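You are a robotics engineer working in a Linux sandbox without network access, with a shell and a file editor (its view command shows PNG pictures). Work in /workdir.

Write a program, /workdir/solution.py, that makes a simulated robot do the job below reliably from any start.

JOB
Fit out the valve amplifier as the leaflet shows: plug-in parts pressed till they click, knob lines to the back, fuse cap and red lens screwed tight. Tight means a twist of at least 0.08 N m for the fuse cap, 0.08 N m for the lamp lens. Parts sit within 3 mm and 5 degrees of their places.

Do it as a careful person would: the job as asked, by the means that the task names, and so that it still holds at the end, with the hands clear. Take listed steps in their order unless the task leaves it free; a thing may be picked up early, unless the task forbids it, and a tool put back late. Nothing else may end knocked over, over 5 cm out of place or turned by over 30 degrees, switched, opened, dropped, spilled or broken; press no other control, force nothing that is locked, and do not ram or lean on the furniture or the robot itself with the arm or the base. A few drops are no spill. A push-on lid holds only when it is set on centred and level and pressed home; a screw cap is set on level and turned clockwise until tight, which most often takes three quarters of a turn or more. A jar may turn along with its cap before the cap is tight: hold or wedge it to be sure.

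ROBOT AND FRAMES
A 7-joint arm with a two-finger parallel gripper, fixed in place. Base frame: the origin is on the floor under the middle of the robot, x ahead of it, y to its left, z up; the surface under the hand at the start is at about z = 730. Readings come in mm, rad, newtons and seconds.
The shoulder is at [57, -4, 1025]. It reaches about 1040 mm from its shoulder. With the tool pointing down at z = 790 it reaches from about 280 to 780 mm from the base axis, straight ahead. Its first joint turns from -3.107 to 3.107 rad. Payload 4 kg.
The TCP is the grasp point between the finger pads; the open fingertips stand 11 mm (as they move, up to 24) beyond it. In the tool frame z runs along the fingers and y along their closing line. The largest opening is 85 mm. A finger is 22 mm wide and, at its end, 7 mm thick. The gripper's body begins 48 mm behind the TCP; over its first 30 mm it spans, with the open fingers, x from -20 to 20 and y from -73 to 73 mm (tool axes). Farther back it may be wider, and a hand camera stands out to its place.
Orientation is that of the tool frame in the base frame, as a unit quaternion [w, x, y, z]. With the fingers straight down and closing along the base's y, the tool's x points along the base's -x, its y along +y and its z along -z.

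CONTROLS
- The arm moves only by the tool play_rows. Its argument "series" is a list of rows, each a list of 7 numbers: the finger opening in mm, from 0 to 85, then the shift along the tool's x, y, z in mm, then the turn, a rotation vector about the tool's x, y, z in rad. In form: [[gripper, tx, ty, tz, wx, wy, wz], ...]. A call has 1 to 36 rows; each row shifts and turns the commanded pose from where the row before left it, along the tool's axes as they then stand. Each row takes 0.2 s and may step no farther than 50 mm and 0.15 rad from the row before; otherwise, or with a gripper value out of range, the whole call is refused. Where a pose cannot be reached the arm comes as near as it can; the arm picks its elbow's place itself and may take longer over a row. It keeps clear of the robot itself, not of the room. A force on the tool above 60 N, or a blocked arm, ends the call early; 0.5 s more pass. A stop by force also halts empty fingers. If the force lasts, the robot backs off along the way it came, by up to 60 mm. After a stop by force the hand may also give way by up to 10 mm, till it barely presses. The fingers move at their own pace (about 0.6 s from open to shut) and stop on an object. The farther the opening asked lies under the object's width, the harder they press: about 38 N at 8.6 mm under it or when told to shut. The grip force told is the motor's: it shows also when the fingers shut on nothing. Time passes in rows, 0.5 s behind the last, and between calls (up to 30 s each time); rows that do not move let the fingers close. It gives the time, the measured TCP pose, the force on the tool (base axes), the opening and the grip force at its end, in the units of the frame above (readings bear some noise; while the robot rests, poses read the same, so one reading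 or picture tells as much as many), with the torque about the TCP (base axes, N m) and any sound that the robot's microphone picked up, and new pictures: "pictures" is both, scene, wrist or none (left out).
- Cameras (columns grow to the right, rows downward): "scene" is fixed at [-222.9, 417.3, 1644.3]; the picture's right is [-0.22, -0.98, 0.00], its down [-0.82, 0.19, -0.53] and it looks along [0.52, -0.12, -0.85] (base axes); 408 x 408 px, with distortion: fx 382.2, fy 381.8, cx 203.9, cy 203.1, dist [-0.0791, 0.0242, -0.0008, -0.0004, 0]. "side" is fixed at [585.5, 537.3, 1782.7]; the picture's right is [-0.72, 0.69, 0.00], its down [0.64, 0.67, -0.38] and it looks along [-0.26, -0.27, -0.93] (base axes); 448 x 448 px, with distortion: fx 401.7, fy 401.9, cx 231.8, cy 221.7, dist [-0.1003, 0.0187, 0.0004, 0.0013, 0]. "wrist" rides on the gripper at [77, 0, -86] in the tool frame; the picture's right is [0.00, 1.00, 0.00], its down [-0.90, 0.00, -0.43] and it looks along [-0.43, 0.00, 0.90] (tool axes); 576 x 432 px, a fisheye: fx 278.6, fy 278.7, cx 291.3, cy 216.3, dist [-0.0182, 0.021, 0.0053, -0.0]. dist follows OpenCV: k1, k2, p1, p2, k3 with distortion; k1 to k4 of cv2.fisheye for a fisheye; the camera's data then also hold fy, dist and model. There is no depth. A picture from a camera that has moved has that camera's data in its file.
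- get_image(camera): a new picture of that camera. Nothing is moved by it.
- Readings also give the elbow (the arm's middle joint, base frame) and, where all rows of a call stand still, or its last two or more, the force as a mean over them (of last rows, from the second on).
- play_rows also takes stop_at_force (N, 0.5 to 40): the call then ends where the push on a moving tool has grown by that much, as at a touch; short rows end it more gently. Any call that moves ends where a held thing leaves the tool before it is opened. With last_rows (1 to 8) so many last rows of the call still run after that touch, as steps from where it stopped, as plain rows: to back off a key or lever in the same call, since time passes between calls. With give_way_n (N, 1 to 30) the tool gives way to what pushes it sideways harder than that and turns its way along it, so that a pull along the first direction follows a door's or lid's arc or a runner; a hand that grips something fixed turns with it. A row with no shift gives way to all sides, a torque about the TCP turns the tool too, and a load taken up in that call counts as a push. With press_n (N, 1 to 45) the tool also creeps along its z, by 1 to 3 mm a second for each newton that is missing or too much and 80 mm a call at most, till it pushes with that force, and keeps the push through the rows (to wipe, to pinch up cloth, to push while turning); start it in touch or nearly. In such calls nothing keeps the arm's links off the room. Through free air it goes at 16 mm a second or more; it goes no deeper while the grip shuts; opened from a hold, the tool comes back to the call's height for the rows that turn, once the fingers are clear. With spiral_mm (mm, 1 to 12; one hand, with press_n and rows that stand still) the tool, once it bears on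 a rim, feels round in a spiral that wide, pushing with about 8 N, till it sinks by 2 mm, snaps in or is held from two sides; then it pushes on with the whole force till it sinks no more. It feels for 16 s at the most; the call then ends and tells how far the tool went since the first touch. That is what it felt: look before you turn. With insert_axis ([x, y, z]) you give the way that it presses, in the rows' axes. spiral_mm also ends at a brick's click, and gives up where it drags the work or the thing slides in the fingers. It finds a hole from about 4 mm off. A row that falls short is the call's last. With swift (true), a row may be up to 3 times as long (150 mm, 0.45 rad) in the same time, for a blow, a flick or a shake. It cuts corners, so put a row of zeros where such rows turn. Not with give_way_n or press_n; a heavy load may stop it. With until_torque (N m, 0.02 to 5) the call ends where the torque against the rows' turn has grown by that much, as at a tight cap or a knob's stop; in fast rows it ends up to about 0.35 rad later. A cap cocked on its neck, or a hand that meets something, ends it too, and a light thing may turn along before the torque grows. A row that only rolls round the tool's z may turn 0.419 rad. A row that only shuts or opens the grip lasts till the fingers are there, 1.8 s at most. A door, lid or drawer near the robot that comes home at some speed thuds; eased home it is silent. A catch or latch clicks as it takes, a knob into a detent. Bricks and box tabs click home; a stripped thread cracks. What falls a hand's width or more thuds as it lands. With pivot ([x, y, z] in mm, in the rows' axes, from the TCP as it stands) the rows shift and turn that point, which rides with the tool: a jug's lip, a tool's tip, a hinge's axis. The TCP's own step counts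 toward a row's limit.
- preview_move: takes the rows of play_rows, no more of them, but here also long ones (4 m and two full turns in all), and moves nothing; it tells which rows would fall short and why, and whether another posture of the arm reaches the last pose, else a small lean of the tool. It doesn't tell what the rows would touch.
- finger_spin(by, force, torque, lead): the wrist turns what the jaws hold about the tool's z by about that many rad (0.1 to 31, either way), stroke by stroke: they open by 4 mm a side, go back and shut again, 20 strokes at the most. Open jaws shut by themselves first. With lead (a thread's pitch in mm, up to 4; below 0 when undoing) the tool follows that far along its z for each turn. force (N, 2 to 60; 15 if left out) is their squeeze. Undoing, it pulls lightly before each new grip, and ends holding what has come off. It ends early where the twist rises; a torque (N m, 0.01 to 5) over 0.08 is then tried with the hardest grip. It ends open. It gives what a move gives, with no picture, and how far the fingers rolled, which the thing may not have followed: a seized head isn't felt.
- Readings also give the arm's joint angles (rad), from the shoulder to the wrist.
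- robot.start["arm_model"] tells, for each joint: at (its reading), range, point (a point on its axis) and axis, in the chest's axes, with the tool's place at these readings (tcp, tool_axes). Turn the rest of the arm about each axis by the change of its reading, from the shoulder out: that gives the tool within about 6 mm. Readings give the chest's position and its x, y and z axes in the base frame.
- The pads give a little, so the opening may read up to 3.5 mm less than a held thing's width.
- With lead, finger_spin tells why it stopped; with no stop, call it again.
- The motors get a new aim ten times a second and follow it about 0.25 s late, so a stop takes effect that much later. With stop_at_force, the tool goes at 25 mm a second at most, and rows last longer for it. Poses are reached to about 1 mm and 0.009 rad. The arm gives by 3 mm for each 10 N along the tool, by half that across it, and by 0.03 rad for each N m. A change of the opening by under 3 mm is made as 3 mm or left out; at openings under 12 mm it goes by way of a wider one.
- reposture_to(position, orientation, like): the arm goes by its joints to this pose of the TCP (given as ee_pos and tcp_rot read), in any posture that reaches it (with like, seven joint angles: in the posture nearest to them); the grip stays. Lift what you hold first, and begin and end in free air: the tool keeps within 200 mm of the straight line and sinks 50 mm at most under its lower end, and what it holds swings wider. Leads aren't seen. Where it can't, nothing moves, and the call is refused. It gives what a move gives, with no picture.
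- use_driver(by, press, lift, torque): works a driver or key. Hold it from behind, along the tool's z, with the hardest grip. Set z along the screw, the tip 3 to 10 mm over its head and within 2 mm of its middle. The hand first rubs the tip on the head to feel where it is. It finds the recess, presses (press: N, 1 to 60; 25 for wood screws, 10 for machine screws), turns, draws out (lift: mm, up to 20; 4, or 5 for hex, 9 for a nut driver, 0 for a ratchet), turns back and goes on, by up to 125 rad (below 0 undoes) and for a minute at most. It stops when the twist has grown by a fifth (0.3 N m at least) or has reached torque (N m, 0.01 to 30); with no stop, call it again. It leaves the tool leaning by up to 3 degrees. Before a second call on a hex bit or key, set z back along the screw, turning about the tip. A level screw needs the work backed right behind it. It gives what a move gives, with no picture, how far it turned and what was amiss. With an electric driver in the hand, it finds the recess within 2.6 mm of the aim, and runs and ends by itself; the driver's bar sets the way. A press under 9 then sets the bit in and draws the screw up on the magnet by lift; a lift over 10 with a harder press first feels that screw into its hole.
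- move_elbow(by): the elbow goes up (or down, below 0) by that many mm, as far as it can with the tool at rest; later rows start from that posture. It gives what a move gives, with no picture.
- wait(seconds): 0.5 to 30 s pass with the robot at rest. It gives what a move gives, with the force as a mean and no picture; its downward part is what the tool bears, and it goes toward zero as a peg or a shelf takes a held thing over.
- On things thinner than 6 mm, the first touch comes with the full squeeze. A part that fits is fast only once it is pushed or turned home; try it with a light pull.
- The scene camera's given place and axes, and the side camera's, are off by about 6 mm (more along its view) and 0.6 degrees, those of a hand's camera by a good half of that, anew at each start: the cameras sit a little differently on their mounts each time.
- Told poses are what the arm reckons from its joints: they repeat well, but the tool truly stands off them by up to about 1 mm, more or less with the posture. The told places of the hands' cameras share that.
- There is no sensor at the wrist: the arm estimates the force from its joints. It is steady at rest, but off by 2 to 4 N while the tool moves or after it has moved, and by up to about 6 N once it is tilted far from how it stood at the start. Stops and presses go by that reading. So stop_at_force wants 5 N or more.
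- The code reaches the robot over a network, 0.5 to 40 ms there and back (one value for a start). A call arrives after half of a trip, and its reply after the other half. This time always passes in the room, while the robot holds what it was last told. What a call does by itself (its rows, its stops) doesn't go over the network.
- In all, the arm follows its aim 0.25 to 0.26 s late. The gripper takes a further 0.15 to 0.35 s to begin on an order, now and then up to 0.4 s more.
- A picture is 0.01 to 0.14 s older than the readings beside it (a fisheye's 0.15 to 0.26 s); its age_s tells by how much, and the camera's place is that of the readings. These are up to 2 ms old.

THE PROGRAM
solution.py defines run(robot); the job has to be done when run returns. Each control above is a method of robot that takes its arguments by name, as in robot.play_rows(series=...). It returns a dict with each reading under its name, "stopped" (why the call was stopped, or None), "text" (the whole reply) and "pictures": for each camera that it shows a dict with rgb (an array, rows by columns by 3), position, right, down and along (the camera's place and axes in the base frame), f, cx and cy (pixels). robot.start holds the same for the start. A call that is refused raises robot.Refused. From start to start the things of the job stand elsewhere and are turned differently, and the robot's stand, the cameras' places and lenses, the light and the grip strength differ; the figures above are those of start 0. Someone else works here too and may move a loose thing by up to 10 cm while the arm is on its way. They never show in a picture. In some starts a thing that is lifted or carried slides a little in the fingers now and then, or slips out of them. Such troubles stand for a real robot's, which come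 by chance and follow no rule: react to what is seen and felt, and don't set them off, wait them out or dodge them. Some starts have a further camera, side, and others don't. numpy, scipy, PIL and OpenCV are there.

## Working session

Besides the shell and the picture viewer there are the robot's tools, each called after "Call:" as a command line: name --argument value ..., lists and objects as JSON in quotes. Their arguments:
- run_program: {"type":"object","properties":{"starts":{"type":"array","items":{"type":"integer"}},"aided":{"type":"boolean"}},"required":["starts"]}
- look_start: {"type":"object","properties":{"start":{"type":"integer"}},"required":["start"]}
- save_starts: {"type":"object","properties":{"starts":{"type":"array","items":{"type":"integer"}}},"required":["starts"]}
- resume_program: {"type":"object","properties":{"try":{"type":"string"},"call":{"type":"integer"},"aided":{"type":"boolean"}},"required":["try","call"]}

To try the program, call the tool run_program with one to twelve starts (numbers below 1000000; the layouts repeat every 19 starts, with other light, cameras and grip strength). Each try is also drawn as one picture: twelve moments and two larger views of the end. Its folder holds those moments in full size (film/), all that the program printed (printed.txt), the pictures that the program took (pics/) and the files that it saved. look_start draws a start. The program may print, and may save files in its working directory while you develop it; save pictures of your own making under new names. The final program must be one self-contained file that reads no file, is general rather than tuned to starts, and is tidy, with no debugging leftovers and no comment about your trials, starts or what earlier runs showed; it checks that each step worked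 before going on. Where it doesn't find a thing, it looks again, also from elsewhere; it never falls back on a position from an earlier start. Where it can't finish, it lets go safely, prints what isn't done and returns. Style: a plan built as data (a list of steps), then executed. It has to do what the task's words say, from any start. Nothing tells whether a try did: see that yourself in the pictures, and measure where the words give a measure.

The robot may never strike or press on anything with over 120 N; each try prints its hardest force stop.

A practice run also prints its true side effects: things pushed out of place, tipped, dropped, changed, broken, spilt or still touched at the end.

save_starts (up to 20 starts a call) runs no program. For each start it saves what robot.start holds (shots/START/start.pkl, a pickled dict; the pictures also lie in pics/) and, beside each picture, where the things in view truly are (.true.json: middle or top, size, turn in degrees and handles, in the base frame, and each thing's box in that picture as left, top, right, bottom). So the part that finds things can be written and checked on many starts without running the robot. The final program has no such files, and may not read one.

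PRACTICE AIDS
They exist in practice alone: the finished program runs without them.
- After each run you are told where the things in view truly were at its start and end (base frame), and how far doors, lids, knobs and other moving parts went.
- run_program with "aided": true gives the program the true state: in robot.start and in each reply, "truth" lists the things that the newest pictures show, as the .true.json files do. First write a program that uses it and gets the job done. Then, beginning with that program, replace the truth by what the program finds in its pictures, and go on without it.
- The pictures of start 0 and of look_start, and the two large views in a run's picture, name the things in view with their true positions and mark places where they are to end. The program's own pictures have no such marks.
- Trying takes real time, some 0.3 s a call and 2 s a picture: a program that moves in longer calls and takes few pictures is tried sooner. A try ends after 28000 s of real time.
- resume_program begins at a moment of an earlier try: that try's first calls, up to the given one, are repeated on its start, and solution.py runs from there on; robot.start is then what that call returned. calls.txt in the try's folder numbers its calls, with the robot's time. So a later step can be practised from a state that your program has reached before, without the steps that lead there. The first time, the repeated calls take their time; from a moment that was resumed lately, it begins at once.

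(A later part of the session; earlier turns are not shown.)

```bash
cd /workdir; cat runs/049_start3050/printed.txt | head -20; wc -l runs/049_start3050/calls.txt; awk '{print $0}' runs/049_start3050/calls.txt | cut -c1-220 | sed -n '480,560p'; echo ...; tail -8 runs/049_start3050/calls.txt | cut -c1-260
```

```text
54941 runs/049_start3050/calls.txt
480 973.1 s reposture_to
481 973.8 s reposture_to
482 974.5 s reposture_to
483 975.2 s reposture_to
484 975.9 s reposture_to
485 976.6 s reposture_to
486 977.4 s reposture_to
487 978.1 s reposture_to
488 978.8 s reposture_to
489 979.5 s reposture_to
490 980.2 s reposture_to
491 980.9 s reposture_to
492 981.6 s reposture_to
493 982.3 s reposture_to
494 983.0 s reposture_to
495 983.7 s reposture_to
496 984.4 s reposture_to
497 985.1 s reposture_to
498 985.8 s reposture_to
499 986.5 s reposture_to
500 987.2 s reposture_to
501 987.9 s reposture_to
502 988.6 s reposture_to
503 989.4 s reposture_to
504 990.1 s reposture_to
505 990.8 s reposture_to
506 991.5 s reposture_to
507 992.2 s reposture_to
508 992.9 s reposture_to
509 993.6 s reposture_to
510 994.3 s reposture_to
511 995.0 s reposture_to
512 995.7 s reposture_to
513 996.4 s reposture_to
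514 997.1 s reposture_to
515 997.8 s reposture_to
516 998.5 s reposture_to
517 999.2 s reposture_to
518 1000.0 s reposture_to
519 1000.7 s reposture_to
520 1001.4 s reposture_to
521 1002.1 s reposture_to
522 1002.8 s reposture_to
523 1003.5 s reposture_to
524 1004.2 s reposture_to
525 1004.9 s reposture_to
526 1005.6 s reposture_to
527 1006.3 s reposture_to
528 1007.0 s reposture_to
529 1007.7 s reposture_to
530 1008.4 s reposture_to
531 1009.1 s reposture_to
532 1009.9 s reposture_to
533 1010.5 s reposture_to
534 1011.3 s reposture_to
535 1012.0 s reposture_to
536 1012.7 s reposture_to
537 1013.4 s reposture_to
538 1014.1 s reposture_to
539 1014.8 s reposture_to
540 1015.5 s reposture_to
541 1016.2 s reposture_to
542 1016.9 s reposture_to
543 1017.6 s reposture_to
544 1018.3 s reposture_to
545 1019.0 s reposture_to
546 1019.7 s reposture_to
547 1020.5 s reposture_to
548 1021.2 s reposture_to
549 1021.9 s reposture_to
550 1022.6 s reposture_to
551 1023.3 s reposture_to
552 1024.0 s reposture_to
553 1024.7 s reposture_to
554 1025.4 s reposture_to
555 1026.1 s reposture_to
556 1026.8 s reposture_to
557 1027.5 s reposture_to
558 1028.2 s reposture_to
559 1028.9 s reposture_to
560 1029.6 s reposture_to
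...
54934 39444.0 s reposture_to
54935 39444.7 s reposture_to
54936 39445.4 s reposture_to
54937 39446.1 s reposture_to
54938 39446.8 s reposture_to
54939 39447.5 s reposture_to
54940 39448.2 s reposture_to
54941 39448.9 s reposture_to
```

```bash
cd /workdir && grep -n "while " solution.py; ls src; wc -l src/*.py; cat dev/build.sh; ls runs/049_start3050/pics | wc -l; ls runs/049_start3050/pics | tail -3; df -h /workdir | tail -1
```

```text
582:        while way:
1323:    while len(found) < 80 and fit.size and fit.max() > 0.05:
1379:    while queue:
1598:        while queue and queue[0][0] < cost + 2.2:
1879:        while self.nearest(part.kind, part.middle, 30):
2231:        while total < 5 * 2 * math.pi:
00_model.py
10_parts.py
15_seats.py
20_arm.py
30_camera.py
35_look.py
40_find.py
50_plan.py
60_bench.py
70_fit.py
   144 src/00_model.py
    74 src/10_parts.py
    41 src/15_seats.py
   366 src/20_arm.py
   199 src/30_camera.py
    51 src/35_look.py
   520 src/40_find.py
   375 src/50_plan.py
   130 src/60_bench.py
   387 src/70_fit.py
  2287 total
#!/bin/bash
cd /workdir; cat src/*.py "$@" > solution.py; python -c "import ast;ast.parse(open('solution.py').read())"; python -m pyflakes solution.py 2>/dev/null | grep -v redefinition | head
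158
479_wrist.png
485_wrist.json
485_wrist.png
/dev/vda        252G   11G   71G  13% /
```

```bash
cd /workdir && cat src/20_arm.py
```

```text
# ---------------------------------------------------------------- the arm's shape and reach

SHOULDER = np.array([60.0, 0.0, 1024.8])
UPPER_ARM, FOREARM, HAND = 420.8, 314.3, 309.5
MAST = np.array([-62.0, 156.0])  # the post of the scene camera
JOINT_LO = np.array([-3.054, -2.199, -3.054, 0.035, -3.054, -2.042, -3.054])
JOINT_HI = np.array([3.054, 2.199, 3.054, 2.531, 3.054, 2.042, 3.054])
SWIVELS = np.radians(np.arange(-64, 65, 8))
WIDEST = 85.0
CAMERA_MOUNT = Pose(np.array([77.0, 0.0, -86.0]),
                    np.column_stack([[0, 1, 0], unit([-0.9034, 0, -0.429]), unit([-0.429, 0, 0.9034])]))


def about_z(a):
    c, s, o = np.cos(a), np.sin(a), np.zeros_like(a)
    return np.stack([c, -s, o, s, c, o, o, o, o + 1], -1).reshape(np.shape(a) + (3, 3))


def about_y(a):
    c, s, o = np.cos(a), np.sin(a), np.zeros_like(a)
    return np.stack([c, o, s, o, o + 1, o, -s, o, c], -1).reshape(np.shape(a) + (3, 3))


def forward(q):
    """The TCP, the tool's axes, the elbow and the wrist, in the base frame, for rows of joint angles."""
    q = np.asarray(q, float)
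    upper = about_z(q[..., 0]) @ about_y(q[..., 1])
    fore = upper @ about_z(-q[..., 2]) @ about_y(q[..., 3])
    tool = fore @ about_z(-q[..., 4]) @ about_y(q[..., 5]) @ about_z(math.pi - q[..., 6])
    elbow = SHOULDER + UPPER_ARM * upper[..., 2]
    wrist = elbow + FOREARM * fore[..., 2]
    return wrist + HAND * tool[..., 2], tool, elbow, wrist


def mast_clearance(elbow, wrist):
    """How much room upper arm and forearm leave to the mast, for rows of places in the base frame."""
    def distance(a, b):
        a, b = MAST - a[..., :2], b[..., :2] - a[..., :2]
        share = np.clip((a * b).sum(axis=-1) / ((b * b).sum(axis=-1) + 1e-9), 0, 1)
        return np.linalg.norm(a - share[..., None] * b, axis=-1)
    return np.minimum(4 * (distance(SHOULDER, elbow) - 60), distance(elbow, wrist) - 110)


def postures(pose):
    """All postures for a tool pose in the base frame, always in the same order, and how awkward each is
    (infinitely so beyond a joint's range)."""
    wrist = pose.p - HAND * pose.R[:, 2] - SHOULDER
    d = np.linalg.norm(wrist)
    count = 4 * len(SWIVELS)
    if not UPPER_ARM - FOREARM < d < UPPER_ARM + FOREARM - 2:
        return np.zeros((count, 7)), np.full(count, np.inf)
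    along = (UPPER_ARM ** 2 - FOREARM ** 2 + d * d) / (2 * d)
    up, side = across(wrist / d)
    elbow = along * wrist / d + math.sqrt(UPPER_ARM ** 2 - along ** 2) * (
        np.outer(np.cos(SWIVELS), up) + np.outer(np.sin(SWIVELS), side))
    elbow = np.tile(elbow, (4, 1))
    lean, flip = np.repeat([1, 1, -1, -1], len(SWIVELS)), np.repeat([1, -1, 1, -1], len(SWIVELS))
    q1 = np.arctan2(lean * elbow[:, 1], lean * elbow[:, 0])
    q2 = lean * np.arccos(np.clip(elbow[:, 2] / UPPER_ARM, -1, 1))
    upper = about_z(q1) @ about_y(q2)
    fore = np.einsum('nji,nj->ni', upper, (wrist - elbow) / FOREARM)
    q3, q4 = -np.arctan2(fore[:, 1], fore[:, 0]), np.arccos(np.clip(fore[:, 2], -1, 1))
    m = (upper @ about_z(-q3) @ about_y(q4)).transpose(0, 2, 1) @ pose.R @ np.diag([-1.0, -1.0, 1.0])
    q5, q7 = -np.arctan2(flip * m[:, 1, 2], flip * m[:, 0, 2]), -np.arctan2(flip * m[:, 2, 1], -flip * m[:, 2, 0])
    q6 = flip * np.arccos(np.clip(m[:, 2, 2], -1, 1))
    q = np.column_stack([q1, q2, q3, q4, q5, q6, q7])
    room = np.minimum(q - JOINT_LO, JOINT_HI - q) / [1, 1, 1, 0.4, 1, 0.6, 1]
    room = room.min(axis=1)
    from_mast = mast_clearance(SHOULDER + elbow, SHOULDER + wrist)
    cost = (0.6 * np.abs(np.tile(SWIVELS, 4)) + 0.3 * np.abs(q3) + 0.1 * np.abs(q5) + 4 * np.maximum(0, 0.5 - room)
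            + 3 * np.maximum(0, 0.25 - np.abs(q6)) + np.maximum(0, 1.5 - from_mast / 40))
    return q, np.where((room > 0.15) & (np.abs(q3) < 1.7) & (from_mast > 20), cost, np.inf)


def finger_tip(gap):
    """How far the fingertips stand beyond the TCP at this opening."""
    return math.sqrt(57.5 ** 2 - (gap / 2 - 5.5) ** 2) - 33


def box_skin(lo, hi, step):
    grid = np.stack(np.meshgrid(*[np.linspace(a, b, math.ceil((b - a) / step) + 1) for a, b in zip(lo, hi)]), -1)
    grid = grid.reshape(-1, 3)
    return grid[np.any(np.isclose(grid, lo) | np.isclose(grid, hi), axis=1)]


def balls(points, radius):
    points = np.asarray(points, float).reshape(-1, 3)
    return np.column_stack([points, np.full(len(points), float(radius))])


@functools.lru_cache(maxsize=None)
def hand_pieces(gap):
    """The hand at this opening, as convex pieces that are sets of balls (x, y, z, radius) in the tool frame."""
    tip, half = finger_tip(gap), gap / 2
    pieces = []
    for side in (1, -1):
        finger, knuckle = [], []
        for depth in (0, 3, 7, 11, 15, 20, 25, 31, 37, 42, 47, 54):
            thick = np.interp(depth, [0, 7, 13, 37, 42, 47], [7.5, 10, 13, 14.5, 22, 31])
            width = 11 if depth < 40 else 13.5
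            rim = box_skin([-width, half, 0], [width, half + thick, 1], 4.5)
            rim = rim[rim[:, 2] == 0]
            if depth:
                rim = rim[(np.abs(rim[:, 0]) == width) | (rim[:, 1] == half) | np.isclose(rim[:, 1], half + thick)]
            (finger if depth < 40 else knuckle).append(rim + [0, 0, tip - depth])
        bend = [np.interp(gap, [0, 40, 85], values) for values in ([51, 57, 62], [-62, -75, -85])]
        links = [([half + 25, tip - 52], bend, (-6, 6), 10), (bend, [32, -92], (-6, 6), 10),
                 ([half + 9, tip - 46], [15, -85], (-13, 0, 13), 7.5)]
        new = [balls(np.vstack(finger), 0), balls(np.vstack(knuckle), 1)]
        for a, b, xs, radius in links:
            new.append(balls([[x, *yz] for x in xs for yz in np.linspace(a, b, 6)], radius))
        pieces += [piece * [1, side, 1, 1] for piece in new]
    for lo, hi in (((-19.5, -40, -100), (19.5, 40, -68)), ((-19.5, -25, -68), (19.5, 25, -48)),
                   ((-53, -16, -117), (-31, 16, -80)), ((37, -13, -115), (95, 13, -80)),
                   ((37, -45, -162), (76, 45, -140))):
        pieces.append(balls(box_skin(lo, hi, 13), 4))
    ring = np.linspace(0, 2 * math.pi, 16, endpoint=False)
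    pieces.append(balls(np.column_stack([33 * np.cos(ring), 33 * np.sin(ring), np.full(16, -98)]), 9))
    pieces.append(balls([[0, 0, z] for z in range(-130, -231, -20)], 46))
    pieces.append(balls([[0, 0, z] for z in range(-250, -311, -20)], 65))
    return pieces


@functools.lru_cache(maxsize=None)
def hand_balls(gap, coarse=False):
    """The whole hand as one set of balls; the coarse set has fewer and larger ones."""
    fine = np.vstack(hand_pieces(gap))
    if not coarse:
        return fine
    _, cell = np.unique(np.floor(fine[:, :3] / 18), axis=0, return_inverse=True)
    merged = []
    for i in range(cell.max() + 1):
        group = fine[cell.ravel() == i]
        middle = (group[:, :3].min(axis=0) + group[:, :3].max(axis=0)) / 2
        merged.append([*middle, (np.linalg.norm(group[:, :3] - middle, axis=1) + group[:, 3]).max()])
    return np.array(merged)


class Obstacles:
    """Parts and further boxes, and what of the fixed kit rises above a height, to measure clearances against."""

    def __init__(self, parts=(), boxes=(), above=0.0):
        boxes = np.array([box for box in (*BLOCKS.values(), *OTHER_THINGS, *boxes) if box[5] > above], float)
        boxes = boxes.reshape(-1, 6)
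        self.lo, self.hi = boxes[:, 0::2], boxes[:, 1::2]
        self.leaflet = above < LEAFLET_TOP
        drums = [[s.x, s.y, CHASSIS_TOP, *UP, s.rim - CHASSIS_TOP, s.outer] for s in SOCKETS if s.rim > above]
        drums += [[s.x, s.y, CHASSIS_TOP, *UP, 3, s.outer + 3.5]
                  for s in SMALL_SOCKETS + SHAFTS + [LAMP_HOLDER] if s.rim > above]
        drums += [[*part.at(a), *part.axis, b - a, r] for part in parts for a, b, r in part.kind.drums]
        self.drums = np.array(drums, float).reshape(-1, 8)
        ends = self.drums[:, :3], self.drums[:, :3] + self.drums[:, 3:6] * self.drums[:, 6:7]
        bulge = self.drums[:, 7:] * np.sqrt(np.maximum(1 - self.drums[:, 3:6] ** 2, 0))
        self.drum_lo, self.drum_hi = np.minimum(*ends) - bulge, np.maximum(*ends) + bulge

    def clearance(self, spheres, enough=30.0):
        """The least distance of the balls from any obstacle, or `enough` if that is less."""
        p, r = np.ascontiguousarray(spheres[:, :3].T), spheres[:, 3]
        least = enough
        if self.leaflet:
            beside = np.maximum(np.abs(p[0]) - LEAFLET_HALF, p[2] - LEAFLET_TOP)
            behind = np.maximum(LEAFLET_NORMAL @ p - LEAFLET_NORMAL @ LEAFLET_FOOT, beside)
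            least = min(least, (behind - r).min())
        p_lo, p_hi = p - r - enough, p + r + enough
        lo, hi = p_lo.min(axis=1), p_hi.max(axis=1)

        def near(lows, highs):
            for i in np.flatnonzero(np.all((lows < hi) & (highs > lo), axis=1)):
                j = np.flatnonzero(p_lo[2] < highs[i, 2])
                yield i, p[:, j], r[j]

        for i, q, radius in near(self.lo, self.hi):
            d = np.maximum(self.lo[i, :, None] - q, q - self.hi[i, :, None])
            distance = np.sqrt((np.maximum(d, 0) ** 2).sum(axis=0)) + np.minimum(d.max(axis=0), 0)
            least = min(least, (distance - radius).min())
        for i, q, radius in near(self.drum_lo, self.drum_hi):
            q = q - self.drums[i, :3, None]
            h = self.drums[i, 3:6] @ q
            a = np.sqrt(np.maximum((q * q).sum(axis=0) - h * h, 0)) - self.drums[i, 7]
            b = np.maximum(-h, h - self.drums[i, 6])
            distance = np.hypot(np.maximum(a, 0), np.maximum(b, 0)) + np.minimum(np.maximum(a, b), 0)
            least = min(least, (distance - radius).min())
        return least


def placed(spheres, pose):
    return np.column_stack([pose.apply(spheres[:, :3]), spheres[:, 3]])


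# ---------------------------------------------------------------- moving the arm

class Trouble(Exception):
    """A move or a step did not go as planned."""


class Refusal(Trouble):
    """The robot would not make a move."""


class Arm:
    """Moves the tool in the kit's frame and keeps the newest readings."""

    def __init__(self, robot):
        self.robot = robot
        self.kit = Pose(np.zeros(3), np.eye(3))
        self.reading = robot.start
        self.opening = float(np.clip(self.gap, 0, WIDEST))
        self.clicks = 0
        self.barred = []  # tool poses that have proved not to work
        self.random = np.random.default_rng(0)

    @property
    def pose(self):
        w, x, y, z = self.reading['tcp_rot']
        axes = Rotation.from_quat([x, y, z, w]).as_matrix()
        return self.kit.inverse() @ Pose(np.array(self.reading['ee_pos'], float), axes)

    @property
    def joints(self):
        return np.array(self.reading['joint angles'], float)

    @property
    def gap(self):
        return float(self.reading['finger_gap'])

    @property
    def shoulder(self):
        return self.kit.inverse().apply(SHOULDER)

    def call(self, name, **arguments):
        try:
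            self.reading = getattr(self.robot, name)(**arguments)
        except self.robot.Refused as refusal:
            raise Refusal(f'{name} was refused: {refusal}') from refusal
        self.clicks += 'snap' in self.reading['text']
        return self.reading

    def posture(self, poses, near=None):
        """The easiest posture for the first pose from which the arm passes smoothly through the others, and its
        cost; None and infinity if there is none."""
        if any(pose.near(barred, 12, 0.13) for pose in poses for barred in self.barred):
            return None, math.inf
        first, cost = postures(self.kit @ poses[0])
        last = first
        for pose in poses[1:]:
            if not np.isfinite(cost).any():
                break
            q, more = postures(self.kit @ pose)
            cost = np.where(np.abs(q - last).max(axis=1) < 0.9, np.maximum(cost, more), np.inf)
            last = q
        if not np.isfinite(cost).any():
            return None, math.inf
        best = np.argmin(cost if near is None else cost + 0.12 * np.abs(first - near).sum(axis=1))
        return first[best], float(cost[best])

    def pose_at(self, q):
        return self.kit.inverse() @ Pose(*forward(q)[:2])

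    def body_clearance(self, q, obstacles, load, enough, gap=None):
        """The clearance of forearm, hand and load (balls in the tool frame) over rows of joint angles."""
        tcp, tool, elbow, wrist = forward(q)
        hand = np.vstack([hand_balls(round(self.gap if gap is None else gap), coarse=True), *load])
        points = np.einsum('nij,mj->nmi', tool, hand[:, :3]) + tcp[:, None]
        forearm = elbow[:, None] + (wrist - elbow)[:, None] * np.linspace(0, 1, 6)[:, None]
        column = np.hypot(points[..., 0] - SHOULDER[0], points[..., 1]) - hand[:, 3] - 80
        mast = mast_clearance(elbow, wrist) + max(0, 16 - mast_clearance(*forward(self.joints)[2:]))
        points = self.kit.inverse().apply(np.concatenate([points, forearm], axis=1))
        radii = np.tile(np.append(hand[:, 3], np.full(6, 65.0)), len(q))
        spheres = np.column_stack([points.reshape(-1, 3), radii])
        return min(column.min(), mast.min(), obstacles.clearance(spheres, enough))

    def route(self, goal, obstacles, load, margin):
        """Postures that lead to the goal along straight lines in joint space, clear of the obstacles. A load
        is kept over the table."""
        start = self.joints
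        margins = [self.body_clearance(q[None], obstacles, load, margin) - 1 for q in (start, goal)]
        if min(margins) < 3:
            return None
        margin = min(margins)
        ends = [self.pose_at(start), self.pose_at(goal)]
        front = min(-175, ends[0].p[1], ends[1].p[1]) - 12

        def free(a, b):
            q = np.linspace(a, b, 2 + int(np.abs(b - a) @ [40, 40, 30, 35, 20, 20, 8] / 1.2))
            if load and self.kit.inverse().apply(forward(q)[0])[:, 1].min() < front:
                return False
            return all(self.body_clearance(q[i:i + 12], obstacles, load, margin + 1) >= margin
                       for i in range(0, len(q), 12))

        def between(share, rise):
            q = start + share * (goal - start)
            aim = ends[0].p + share * (ends[1].p - ends[0].p) + [0, self.random.uniform(-0.5, 0.1) * rise, rise]
            options, cost = postures(Pose(self.kit.apply(aim), forward(q)[1]))
            return options[np.argmin(np.abs(options - q).sum(axis=1) + cost)] if np.isfinite(cost).any() else q

        if free(start, goal):
            return [goal]
        for attempt in range(150):
            rise = self.random.uniform(0, 30 + 4 * min(attempt, 60))
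            count = 1 + attempt % 3
            offset = self.random.uniform(0.2, 0.8) if count == 1 else self.random.uniform(0, 0.1)
            shares = np.linspace(0, 0.9, count) + offset
            way = [start, *(between(share, rise) for share in shares), goal]
            if all(free(a, b) for a, b in zip(way, way[1:])):
                return way[1:]
        return None

    def make_room(self, obstacles, load=(), opening=None):
        """Rises until the hand is clear of everything, also at the given opening, which it then takes."""
        gaps = [self.gap] if opening is None else np.linspace(self.gap, opening, 3)
        for _ in range(10):
            room = min(self.body_clearance(self.joints[None], obstacles, load, 10, gap) for gap in gaps)
            if room > 6 or self.slide(self.pose.raised(15), stop_at_force=12):
                break
        if opening is not None:
            self.grip(opening)

    def travel(self, pose, posture, obstacles, load=(), margin=14.0):
        """Goes through free air, by the joints, to the pose in the given posture."""
        self.make_room(obstacles, load)
        way = self.route(posture, obstacles, load, margin)
        while way:
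            q = way[0]
            tcp = forward(np.linspace(self.joints, q, 21))[0]
            sag = min(tcp[0, 2], tcp[-1, 2]) - tcp[:, 2].min()
            direct = sag < 30 and np.linalg.norm(tcp - np.linspace(tcp[0], tcp[-1], 21), axis=1).max() < 140
            if direct and self.swing(Pose(*forward(q)[:2]) if way[1:] else self.kit @ pose, q):
                way.pop(0)
            else:
                way = [(self.joints + q) / 2, *way] if np.abs(q - self.joints).max() > 0.25 and len(way) < 10 else None
        if way is None:
            self.barred.append(pose)
            raise Trouble('there is no free way')

    def swing(self, target, q):
        """Moves the joints to a pose in the base frame. Returns whether the robot agreed to."""
        x, y, z, w = Rotation.from_matrix(target.R).as_quat().tolist()
        try:
            self.call('reposture_to', position=target.p.tolist(), orientation=[w, x, y, z], like=q.tolist())
        except Refusal:
            return False
        if self.reading['stopped'] or np.linalg.norm(self.reading['ee_pos'] - target.p) > 10:
            raise Trouble(f'the arm stopped on its way: {self.reading["stopped"]}')
        return True

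    def rows_to(self, pose, step, swing=0.12):
        now = self.pose
        shift, spin = pose.p - now.p, Rotation.from_matrix(now.R.T @ pose.R).as_rotvec()
        n = max(1, math.ceil(np.linalg.norm(shift) / step), math.ceil(np.linalg.norm(spin) / swing))
        return [[self.opening, *((now.R @ turn(spin * i / n)).T @ shift / n).tolist(), *(spin / n).tolist()]
                for i in range(n)]

    def slide(self, pose, step=20.0, **options):
        """Goes straight to the pose; returns why it stopped early, or None."""
        rows = self.rows_to(pose, step)
        for i in range(0, len(rows), 36):
            if self.call('play_rows', series=rows[i:i + 36], **options)['stopped']:
                return self.reading['stopped']
        return 'it fell short' if np.linalg.norm(self.pose.p - pose.p) > 4 else None

    def grip(self, opening):
        opening = float(np.clip(opening, 0, WIDEST))
        if opening != self.opening:
            self.opening = opening
            self.call('play_rows', series=[[self.opening, 0, 0, 0, 0, 0, 0]])
```

```bash
cd /workdir && grep -vn reposture_to runs/049_start3050/calls.txt | tail -25 | cut -c1-200; sed -n '395,430p' runs/049_start3050/calls.txt; cat runs/049_start3050/printed.txt | wc; cat src/70_fit.py
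```

```text
394:394 833.0 s get_image
395:395 837.1 s play_rows
400:400 847.7 s get_image
401:401 848.7 s play_rows
402:402 850.0 s play_rows
403:403 850.8 s play_rows
404:404 852.4 s play_rows
405:405 853.9 s play_rows
411:411 868.2 s play_rows
412:412 868.9 s play_rows
413:413 872.8 s play_rows
414:414 890.5 s play_rows
415:415 893.0 s play_rows
416:416 894.9 s play_rows
417:417 896.5 s play_rows
418:418 897.7 s play_rows
419:419 899.4 s play_rows
424:424 910.0 s get_image
427:427 915.4 s get_image
428:428 920.0 s play_rows
433:433 930.5 s get_image
434:434 931.8 s play_rows
435:435 933.1 s play_rows
436:436 934.7 s play_rows
437:437 935.8 s play_rows
395 837.1 s play_rows
396 838.5 s reposture_to
397 842.7 s reposture_to
398 846.3 s reposture_to
399 847.7 s reposture_to
400 847.7 s get_image
401 848.7 s play_rows
402 850.0 s play_rows
403 850.8 s play_rows
404 852.4 s play_rows
405 853.9 s play_rows
406 855.0 s reposture_to
407 859.4 s reposture_to
408 862.0 s reposture_to
409 864.6 s reposture_to
410 867.1 s reposture_to
411 868.2 s play_rows
412 868.9 s play_rows
413 872.8 s play_rows
414 890.5 s play_rows
415 893.0 s play_rows
416 894.9 s play_rows
417 896.5 s play_rows
418 897.7 s play_rows
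419 899.4 s play_rows
420 901.2 s reposture_to
421 905.5 s reposture_to
422 908.8 s reposture_to
423 910.0 s reposture_to
424 910.0 s get_image
425 912.8 s reposture_to
426 915.4 s reposture_to
427 915.4 s get_image
428 920.0 s play_rows
429 921.0 s reposture_to
430 925.0 s reposture_to
      0       0       0


# ---------------------------------------------------------------- handling the parts

STILL = [0.0] * 7
TROUBLES_PER_PART, FRESH_STARTS = 20, 3
PARKING_HEIGHT = 1020.0
LEAST_LINE, LINE_TOLERANCE = 0.3, math.radians(1.5)
TIGHT_TORQUE, THREAD_PITCH, LEAST_TURNS = 0.15, 1.0, 2.2


class Fitter:
    """Takes parts, moves them and sets them in."""

    def __init__(self, robot):
        self.arm = Arm(robot)
        self.eyes = Eyes(self.arm)
        self.bench = Bench(self.arm, self.eyes)
        self.move = None     # the move whose part is in the hand
        self.doubted = None  # the last part that a glance did not find in its place
        self.touched = None  # the seat into which a part was last pushed
        self.fresh_starts = collections.Counter()  # how often a part was taken out of each seat to do better

    @property
    def held(self):
        """The held part, in the tool's frame."""
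        return self.move.hold.part(self.move.part.kind)

    @property
    def load(self):
        return [self.held.balls()] if self.move else []

    def fit(self, seat):
        """Brings a part to its seat, by way of other places if it cannot be held well where it is."""
        self.arm.barred.clear()
        troubles, staged = 0, None
        for _ in range(3 * TROUBLES_PER_PART):
            try:
                moves = self.choose(seat, staged, troubles)
                self.take(moves[0])
                if len(moves) == 1:
                    return self.set_in(moves[0].leave, seat)
                staged = self.set_down(moves[0].leave)
            except Trouble as trouble:
                print(f'Trouble with {seat.name}: {trouble}.')
                troubles, staged = troubles + 1, None
                with contextlib.suppress(Trouble):
                    self.recover()
                    self.press_beneath(seat)
                if self.move or troubles == TROUBLES_PER_PART:
                    raise
        raise Trouble('no way was found to hold the part')

    def choose(self, seat, staged, troubles):
        """Looks at the loose parts that suit the seat and plans the moves for one of them. Where the hand cannot get
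        at any, it makes room first. After several troubles it looks over everything again."""
        bench, hemmed = self.bench, None
        if not bench.stock(seat.kind) or (troubles % 5 == 4 and not staged):
            bench.survey()
        for known in [staged] if staged else bench.stock(seat.kind):
            part = bench.inspect(known, troubles)
            if part is None:
                bench.search_around(known.middle)
                part = bench.nearest(known.kind, known.middle, 8)
            if part is None:
                raise Trouble('the part is no longer where it was')
            moves = plan_fitting(self.arm, part, seat, bench.parts(without=part), staged is not None)
            if moves:
                return moves
            hemmed = part
        if hemmed is None:
            raise Trouble('no such part was seen')
        self.free(hemmed, max(18, 30 * (troubles - 2)))
        raise Trouble('the hand cannot get at the part')

    def free(self, part, reach):
        """Takes a neighbour within reach away from a part that is hemmed in, or else pushes or rolls the part to
        where there is more room."""
        arm, bench = self.arm, self.bench
        outline = Obstacles([part], above=math.inf)
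        gaps = {other: outline.clearance(other.balls(), reach) for other in bench.loose if other is not part}
        for other in sorted((other for other in gaps if gaps[other] < reach), key=gaps.get):
            if plan_clearing(arm, other, bench.parts(without=other), part):
                other = bench.inspect(other)
                move = other and plan_clearing(arm, other, bench.parts(without=other), part)
                if move:
                    self.take(move)
                    self.set_down(move.leave)
                return
        if abs(part.axis[2]) < 0.4:
            push = plan_push(arm, part, bench.parts(without=part))
            roll = push or plan_roll(arm, part, bench.parts(without=part))
            if roll:
                self.stroke(*roll, feel=push is None)
                bench.forget(part)
                bench.loose.append(part.moved(Pose(roll[1] * (0.9 if push else 0.4), np.eye(3))))

    def stroke(self, contact, stroke, feel):
        """Lowers the shut fingertips to the contact, or until they touch if they are to feel, and makes the stroke."""
        arm = self.arm
        self.go([contact.empty, contact.pose, contact.pose.shifted(stroke)], 0)
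        short = self.approach(contact.pose.raised(5 * feel))
        if feel:
            arm.slide(contact.pose.raised(-3), 0.7, stop_at_force=5)
        if short < 3:
            arm.slide(arm.pose.shifted(stroke), 1.5 if feel else 4, stop_at_force=14)
        arm.slide(arm.pose.shifted(4 * UP if feel else -4 * unit(stroke)), 1.5)
        arm.slide(arm.pose.shifted(contact.empty.p - contact.pose.p), 10)

    def go(self, poses, opening=None, unlisted=()):
        """Travels to the first pose, in a posture from which the others can be reached."""
        arm, obstacles = self.arm, Obstacles([*self.bench.parts(), *unlisted])
        arm.make_room(obstacles, self.load, opening)
        posture, _ = arm.posture(poses, arm.joints)
        if posture is None:
            raise Trouble('that place is out of reach')
        arm.travel(poses[0], posture, obstacles, self.load)

    def approach(self, pose, gently=14.0):
        """Goes straight to the pose, feeling its way over the last stretch. Returns how far it fell short."""
        arm = self.arm
        way = arm.pose.p - pose.p
        if np.linalg.norm(way) > gently + 6 and arm.slide(pose.shifted(unit(way) * gently), 12, stop_at_force=12):
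            return np.linalg.norm(arm.pose.p - pose.p)
        if not arm.slide(pose, 4, stop_at_force=10) and np.linalg.norm(arm.pose.p - pose.p) > 0.4:
            arm.slide(pose, stop_at_force=10)
        return np.linalg.norm(arm.pose.p - pose.p)

    def take(self, move, glance=True):
        """Grips the move's part and lifts it."""
        arm, take = self.arm, move.take
        self.go([take.empty, take.pose, take.laden], take.opening)
        if glance:
            self.check_place(move.part)
        reached = self.approach(take.pose) < 3
        if reached:
            arm.grip(0)
        if not reached or not -4.5 < arm.gap - move.hold.width < 2:
            arm.barred.append(take.pose)
            arm.grip(max(take.opening, arm.gap + 4) if reached else take.opening)
            arm.slide(take.empty, 8)
            raise Trouble('the fingers did not get hold of the part')
        self.bench.forget(move.part)
        self.move = move
        if arm.slide(take.laden, 10):
            raise Trouble(f'lifting failed: {arm.reading["stopped"]}')
        self.check_hold()

    def check_place(self, part):
        """Makes sure, just before the hand closes in, that the part has not been moved."""
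        if self.doubted and np.linalg.norm(self.doubted.middle - part.middle) < 3:
            return
        evidence = Evidence(self.eyes.snap())
        seen = evidence.rate(part.kind, part.middle[None], part.axis[None])[1][0]
        found = refine(part, [(evidence, 1.0)], 0.8, 3, (1, 1, 0, 0, 0), borne=False)
        if seen > 0.5 and found.score < 0.3 * part.score:
            self.doubted = part
            raise Trouble('the part seems to have been moved')

    def check_hold(self):
        if abs(self.arm.gap - self.move.hold.width) > 4.5:
            raise Trouble('the part has slipped')

    def empty_handed(self):
        """Shuts the fingers on the held part. Returns whether it is gone."""
        self.arm.opening = 0.0
        self.arm.call('play_rows', series=[STILL] * 4)
        if self.arm.gap < 3:
            self.move = None
        return self.move is None

    def let_go(self, leave):
        arm = self.arm
        arm.grip(leave.opening)
        self.move = None
        arm.slide(arm.pose.shifted(leave.empty.p - leave.pose.p), 10)

    def set_down(self, leave, slack=9):
        """Puts the held part down at a free place, where it may touch so much too early. Returns the part."""
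        self.go([leave.laden, leave.pose, leave.empty])
        if self.approach(leave.pose.raised(0.3)) > slack:
            self.bench.loose.append(self.held.moved(leave.pose))  # stands for what is in the way
            self.arm.slide(leave.laden, 10)
            raise Trouble('that place is not free')
        part = replace(self.held.moved(self.arm.pose), score=1.0)
        self.bench.loose.append(part)
        self.let_go(leave)
        return part

    def set_in(self, leave, seat):
        """Sets the held part in its seat and makes it fast. If it stays loose or leans, it is taken out again."""
        arm, bench, move, part, clicks = self.arm, self.bench, self.move, seat.part, self.arm.clicks
        try:
            self.go([leave.laden, leave.pose, leave.empty])
            self.check_hold()
            self.approach(leave.pose.raised(seat.entry - seat.home + 3), 6)
            self.check_hold()
            leave = self.line_up(leave, seat)
            self.insert(leave, seat)
            leave = self.line_up(leave, seat)
        except Trouble:
            if not self.back_out(leave, seat):
                raise
            done = not seat.threaded and seat.kind is not KNOB
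        else:
            done = not seat.threaded or self.screw(leave.pose)
            self.let_go(leave)
        if done and not seat.threaded and arm.clicks == clicks:
            rise = self.press_top(seat, (20, 35) if seat.clicks else (10,))
            done = arm.clicks > clicks if seat.clicks else abs(rise) < 3
        bench.loose = [other for other in bench.loose if not overlaps(part, other)]
        if not done or self.needs_reseating(seat):
            bench.loose.append(part)
            self.take(replace(move, part=part, take=leave), glance=False)
            raise Trouble('the part does not sit properly')
        bench.seated[seat] = part

    def needs_reseating(self, seat):
        """Looks whether the part in this seat leans too far."""
        with contextlib.suppress(Trouble):
            if seat.lean and self.bench.lean(seat.part) > seat.lean:
                if self.may_start_afresh(seat):
                    return True
                print(f'Not quite done: {seat.name} leans.')
        return False

    def may_start_afresh(self, seat):
        self.fresh_starts[seat] += 1
        return self.fresh_starts[seat] <= FRESH_STARTS

    def back_out(self, leave, seat):
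        """Lifts the hand off a seat after a trouble. Returns whether the part has stayed behind in the seat."""
        arm = self.arm
        if np.linalg.norm((arm.pose.p - leave.pose.p)[:2]) > 25:
            return False
        arm.slide(arm.pose.raised(max(0, leave.laden.p[2] - arm.pose.p[2])), 6)
        if not self.empty_handed():
            return False
        if self.press_top(seat, ()) > -2.5:
            return True
        self.bench.search_around(seat.part.middle)
        return False

    def insert(self, leave, seat):
        """Feels the held part into its seat and pushes it home. A shield has to slip over its valve easily. The lamp
        is held so narrowly that it is tried without a spiral first. A part that could topple has to click before it
        is let go."""
        arm, clicks, self.touched = self.arm, self.arm.clicks, seat
        if seat.kind is SHIELD and arm.slide(leave.pose.raised(12), 3, stop_at_force=6) and self.may_start_afresh(seat):
            raise Trouble('the shield catches on its valve')
        for spiral in (0, 3, 5) if seat.kind is LAMP else (3, 5):
            self.press(seat.push, spiral)
            self.check_hold()
            if arm.clicks > clicks or arm.pose.p[2] - leave.pose.p[2] < 5:
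                break
        else:
            raise Trouble('the part does not go in')
        if seat.clicks and arm.clicks == clicks:
            self.press(seat.push)
            self.check_hold()
        if seat.lean and arm.clicks == clicks and self.may_start_afresh(seat):
            raise Trouble('the part does not click')

    def line_up(self, leave, seat):
        """Turns a held knob, over its shaft or on it, until its line points to the back. Returns the contact,
        turned along."""
        if seat.part.line is None:
            return leave
        arm = self.arm
        for _ in range(4):
            top = self.held.moved(arm.pose).at(KNOB.length)
            azimuth, strength = line_direction(self.eyes.snap(), top, seat.part.line, 4)
            if strength < LEAST_LINE:
                raise Trouble("the knob's line does not show")
            if abs(seat.part.line - azimuth) < LINE_TOLERANCE:
                return leave
            spin = about_z(seat.part.line - azimuth)
            correction = Pose(top - spin @ top, spin)
            leave = leave.moved(correction)
            hand = placed(hand_balls(round(leave.opening)), leave.pose)
            needed = np.vstack([hand, sight_line(leave.pose, seat.part)])
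            if Obstacles(self.bench.parts()).clearance(needed) < 0:
                break
            arm.slide(correction @ arm.pose)
        raise Trouble('the knob has turned too far in the fingers')

    def press(self, force, spiral=0):
        """Presses straight down, feeling round in a spiral if its width is given."""
        options = {'spiral_mm': spiral} if spiral else {}
        down = (-self.arm.pose.R[2]).tolist()
        self.arm.call('play_rows', series=[STILL] * 10, press_n=force, insert_axis=down, **options)

    def press_top(self, seat, forces):
        """Feels for the top of a part in the seat with the shut fingertips and, if it is there, presses on it with
        one force after the other until it clicks. Returns how far above its proper height the fingertips ended."""
        arm, part, clicks = self.arm, seat.part, self.arm.clicks
        others = self.bench.parts(without=self.bench.seated.get(seat))
        contact = plan_touch(arm, part, others, [part.at(seat.kind.length)], np.arange(12) * math.pi / 6, -2 * UP)
        if contact is None:
            return math.inf
        above = contact.empty.raised(0 if forces else seat.entry - seat.home)
        self.go([above, contact.pose], 0, [part])
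        if self.approach(contact.pose.raised(5), 6) < 2:
            arm.slide(contact.pose.raised(-5), 1, stop_at_force=7)
        for force in forces:
            if arm.clicks == clicks and -2.5 < arm.pose.p[2] - contact.pose.p[2] < 5:
                self.press(force)
        rise = arm.pose.p[2] - contact.pose.p[2]
        arm.slide(above, 8)
        return rise

    def press_beneath(self, seat):
        """After a failed try at a shield or cap, presses the part that it is to cover home again."""
        beneath = [other for other in self.bench.seated if other.socket is seat.socket]
        if beneath and self.touched is seat and not self.move:
            self.touched = None
            self.press_top(beneath[0], (20 if beneath[0].clicks else 10,))

    def spin(self, start, by, **options):
        """One stroke of turning a cap, within the sweep that begins at the start pose. Returns how far the
        fingers went and whether the twist stopped them."""
        arm = self.arm
        arm.slide(Pose(arm.pose.p, start.R @ about_z(max(-by, 0))))
        reply = arm.call('finger_spin', by=by, force=20, lead=math.copysign(THREAD_PITCH, by), **options)
        arm.opening = arm.gap
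        return abs(reply['fingers rolled']), 'twist' in (reply['stopped'] or '')

    def screw(self, start):
        """Turns a cap until it stops twice in a row. Returns whether it is tight; one that jams early is undone."""
        total, stopped = 0.0, False
        while total < 5 * 2 * math.pi:
            was_stopped, (rolled, stopped) = stopped, self.spin(start, SPIN_STROKE, torque=TIGHT_TORQUE)
            total += max(rolled, 0.1)
            if was_stopped and stopped and rolled < 0.4:
                break
        if stopped and total > LEAST_TURNS * 2 * math.pi:
            return True
        for _ in range(math.ceil(total / SPIN_STROKE) if stopped else 0):
            self.spin(start, -SPIN_STROKE)
            if self.arm.gap < self.move.hold.width + 2:
                break
        return False

    def recover(self):
        """Frees the hand after a trouble: puts down what it holds, or looks for what it has lost. The part may have
        slid in the fingers, so from the second place on it is let go wherever it bears."""
        arm, bench = self.arm, self.bench
        if self.move is None:
            return
        part, hold = self.held.moved(arm.pose), self.move.hold

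        def leaves(upright):
            sites = (Site(arm, place, bench.parts()) for place in free_places(arm, part, bench.parts(), 60, upright))
            ways = (site.with_ways(site.best_contact(hold), hold) for site in sites if site.best_contact(hold))
            yield from itertools.islice(filter(None, ways), 3)

        for tried, leave in enumerate(itertools.chain(leaves(False), leaves(True), [self.move.take])):
            if self.empty_handed():
                bench.search_around(arm.pose.p)
                return
            with contextlib.suppress(Trouble):
                self.set_down(leave, 35 if tried else 9)
                return

    def clear_off(self):
        """Lowers anything that is still held until it bears and lets it go; then takes the hand well away."""
        arm = self.arm
        if self.move:
            arm.slide(arm.pose.raised(TABLE_TOP - arm.pose.p[2]), 4, stop_at_force=6)
            arm.grip(arm.gap + 10)
            self.move = None
        arm.make_room(Obstacles(self.bench.parts()))
        arm.slide(arm.pose.raised(max(0, PARKING_HEIGHT - arm.pose.p[2])), stop_at_force=15)


def run(robot):
    fitter = Fitter(robot)
    plan = [('finding the kit', fitter.bench.find_kit), ('finding the parts', fitter.bench.survey),
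            *((f'fitting {seat.name}', functools.partial(fitter.fit, seat)) for seat in SEATS)]
    for done, (name, step) in enumerate(plan):
        try:
            step()
        except Trouble as trouble:
            print(f'Stopped at {name}: {trouble}. Not done: {", ".join(left for left, _ in plan[done:])}.')
            break
    with contextlib.suppress(Trouble):
        fitter.clear_off()
```

View /workdir/runs/049_start3050/film.png

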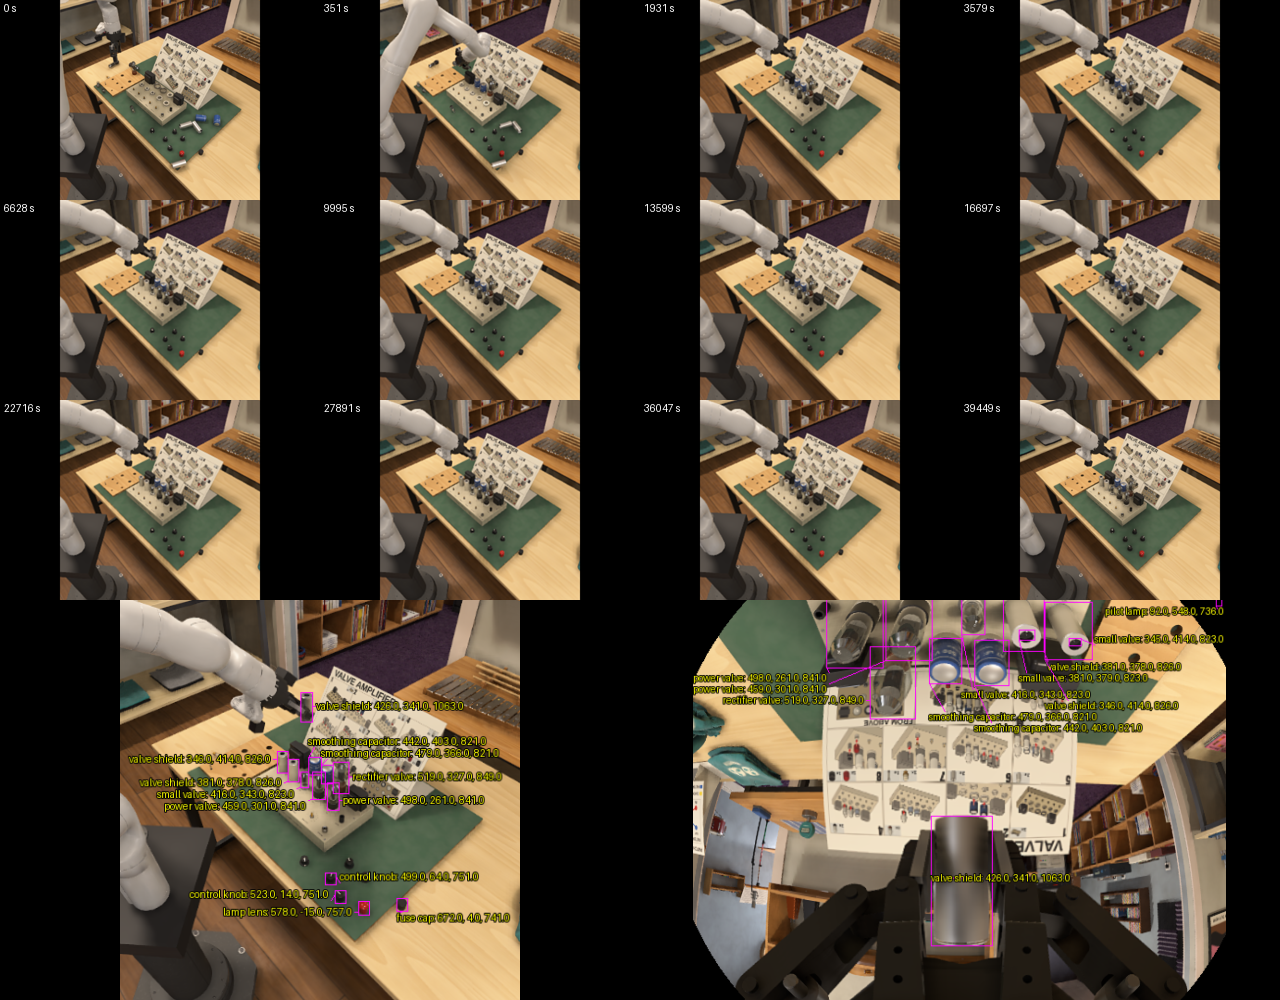

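```bash
cd /workdir && sed -n '432,462p' runs/049_start3050/calls.txt | tr '\n' ';'; echo; for n in 1323 1379 1598 1879; do echo "--- $n"; sed -n "$((n-8)),$((n+16))p" solution.py; done; python - <<'E'
import glob,itertools,collections
c=collections.Counter()
for f in sorted(glob.glob('runs/04[0-9]_start*/calls.txt')):
    if '049_start3050' in f: continue
    n=[l.split()[3] for l in open(f) if len(l.split())>3]
    for k,g in itertools.groupby(n):
        if k=='reposture_to': c[len(list(g))]+=1
print(sorted(c.items()))
E
nproc; for r in runs/04[789]_start*; do echo $r $(stat -c %y $r/pics/$(ls -tr $r/pics | head -1) | cut -c12-19) $(stat -c %y $r/film.png | cut -c12-19); done
```

```text
432 930.5 s reposture_to;433 930.5 s get_image;434 931.8 s play_rows;435 933.1 s play_rows;436 934.7 s play_rows;437 935.8 s play_rows;438 938.4 s reposture_to;439 941.2 s reposture_to;440 942.7 s reposture_to;441 944.2 s reposture_to;442 945.3 s reposture_to;443 946.5 s reposture_to;444 947.4 s reposture_to;445 948.2 s reposture_to;446 949.0 s reposture_to;447 949.8 s reposture_to;448 950.5 s reposture_to;449 951.2 s reposture_to;450 951.9 s reposture_to;451 952.6 s reposture_to;452 953.3 s reposture_to;453 954.0 s reposture_to;454 954.7 s reposture_to;455 955.5 s reposture_to;456 956.2 s reposture_to;457 956.9 s reposture_to;458 957.6 s reposture_to;459 958.3 s reposture_to;460 959.0 s reposture_to;461 959.7 s reposture_to;462 960.4 s reposture_to;
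--- 1323
    for evidence, weight in zip(evidences, worth):
        use = np.flatnonzero(weight)
        if len(use):
            poses = middles[use].reshape(-1, 3), np.tile(axes, (len(use), 1))
            value = evidence.rate(kind, *poses, stride=5, sharp=False)[0]
            fit[use] += value.reshape(len(use), -1) * (weight[use] / worth[:, use].sum(axis=0))[:, None]
    fit[:, -36:] -= 0.06
    found = []
    while len(found) < 80 and fit.size and fit.max() > 0.05:
        i, j = np.unravel_index(fit.argmax(), fit.shape)
        found.append(Part(kind, middles[i, j], axes[j], fit[i, j]))
        near = np.linalg.norm(places - places[i], axis=1) < max(12, kind.length * 0.3)
        fit[np.ix_(near, axes @ axes[j] > 0.5)] = 0
        fit[near] -= 0.05
    return found


def overlaps(a, b):
    """Whether two parts would reach well into each other."""
    def core(part):
        radius = min(max(r for _, _, r in part.kind.drums), part.kind.length / 2, 15)
        return np.array([part.at(h) for h in np.linspace(radius, part.kind.length - radius, 7)]), radius
    (p, r), (q, s) = core(a), core(b)
    return np.linalg.norm(p[:, None] - q, axis=-1).min() < 0.7 * (r + s)

--- 1379
                heapq.heappush(queue, (-(score - 0.3) * size ** 0.7, next(order), stage, len(found), part, hope))

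    for kind in [kind for kind, count in wanted.items() if count]:
        for part in candidates(kind, evidences, places) if len(places) else ():
            enter(part, 0, 0.4)
        for part in rack_places(kind):
            if area[0] < part.middle[0] < area[1] and area[2] < part.middle[1] < area[3]:
                enter(part, 1, 0.5)
    while queue:
        _, _, stage, seen, part, hope = heapq.heappop(queue)
        if not wanted[part.kind] or any(overlaps(part, other) for other in (*found, *known)):
            continue
        if any(np.linalg.norm(other.middle - part.middle) < 90 for other in found[seen:]):
            enter(part, min(stage, 1), hope)
        elif stage == 0:
            enter(refine(part, best_views(evidences, part.middle, 3), 2.5, 5, count=36), 1, 0.3)
        elif stage == 1:
            enter(settle(part, evidences), 2, hope)
        elif wanted[part.kind] > listed[part.kind] or part.score > SURE_SCORE:
            part = right_way_round(part, evidences)
            found.append(part)
            wanted[part.kind] -= 1
            for evidence in evidences:
                evidence.explain(part)
    return found
--- 1598
    cost: float


def plan_move(source, target, usable, limit=12.0):
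    """The best move between two sites that costs less than the limit. `usable` lists (cost, hold), cheapest first."""
    paired = source.part.line is not None and target.part.line is not None
    queue, order = [], itertools.count()
    for cost, hold in [*usable, (math.inf, None)]:
        while queue and queue[0][0] < cost + 2.2:
            total, _, best, take, leave = heapq.heappop(queue)
            take = source.with_ways(take, best)
            leave = take and target.with_ways(leave, best)
            if leave:
                return Move(source.part, target.part, best, take, leave, total)
        if cost + 1.5 > limit and not queue:
            break
        if hold is None or not any(np.isfinite(target.effort(hold, roll)) for roll in target.rolls):
            continue
        for roll in source.rolls if paired else (None,):
            take = source.contact(hold, roll) if paired else source.best_contact(hold)
            leave = take and (target.contact(hold, roll) if paired else target.best_contact(hold))
            if leave and cost + take.cost + leave.cost < limit:
                heapq.heappush(queue, (cost + take.cost + leave.cost, next(order), hold, take, leave))
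    return None

--- 1879
        Each variant looks from other sides."""
        lying = abs(part.axis[2]) < 0.75
        along = unit(part.axis[:2]) if lying else unit(np.cross(part.middle - self.arm.shoulder, UP)[:2])
        along = along * (0.6 if lying and part.kind in (SHIELD, FUSE_CAP) else 0.42)
        slants = [along, -along, *([] if lying else [0.3 * unit((self.arm.shoulder - part.middle)[:2])])]
        slants = [slant + 0.2 * min(variant, 1) * heading(2.4 * variant)[:2] for slant in slants]
        sights = [(part.middle, 165 + 0.4 * part.kind.length, slant) for slant in slants]
        evidences = self.gather(sights, Obstacles(self.parts()))
        while self.nearest(part.kind, part.middle, 30):
            self.forget(self.nearest(part.kind, part.middle, 30))
        self.renew(evidences, part.middle, 65)
        return self.nearest(part.kind, part.middle, 30)

    def lean(self, part):
        """By how many degrees a part leans that should stand upright on its bottom."""
        aside = 0.3 * unit(np.cross(part.middle - self.arm.shoulder, UP)[:2])
        sights = [(part.at(0.8 * part.kind.length), 170, side * aside + [0, -0.15]) for side in (1, -1)]
        chosen = [(evidence, 1.0) for evidence in self.gather(sights, Obstacles([*self.parts(), part]))]
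        steps = np.radians(np.arange(-12, 12.1, 0.5))
        axes = unit(grid(steps, steps, 1).reshape(-1, 3))
        fit, _ = rate(chosen, part.kind, part.at(0) + axes * part.kind.length / 2, axes, like=part)
        return math.degrees(angle_between(axes[fit.argmax()], UP))

    def search_around(self, place):
        """Looks over the surroundings of a place where a part has gone missing."""
[(1, 1811), (2, 1155), (3, 501), (4, 844), (5, 104), (6, 28), (7, 9), (8, 4), (10, 1)]
2
runs/047_start3040 00:00:00 00:00:00
runs/047_start3041 00:00:00 00:00:00
runs/047_start3042 00:00:00 00:00:00
runs/047_start3058 00:00:00 00:00:00
runs/048_start3043 00:00:00 00:00:00
runs/048_start3044 00:00:00 00:00:00
runs/048_start3045 00:00:00 00:00:00
runs/048_start3046 00:00:00 00:00:00
runs/049_start3047 00:00:00 00:00:00
runs/049_start3048 00:00:00 00:00:00
runs/049_start3049 00:00:00 00:00:00
runs/049_start3050 00:00:00 00:00:00
```

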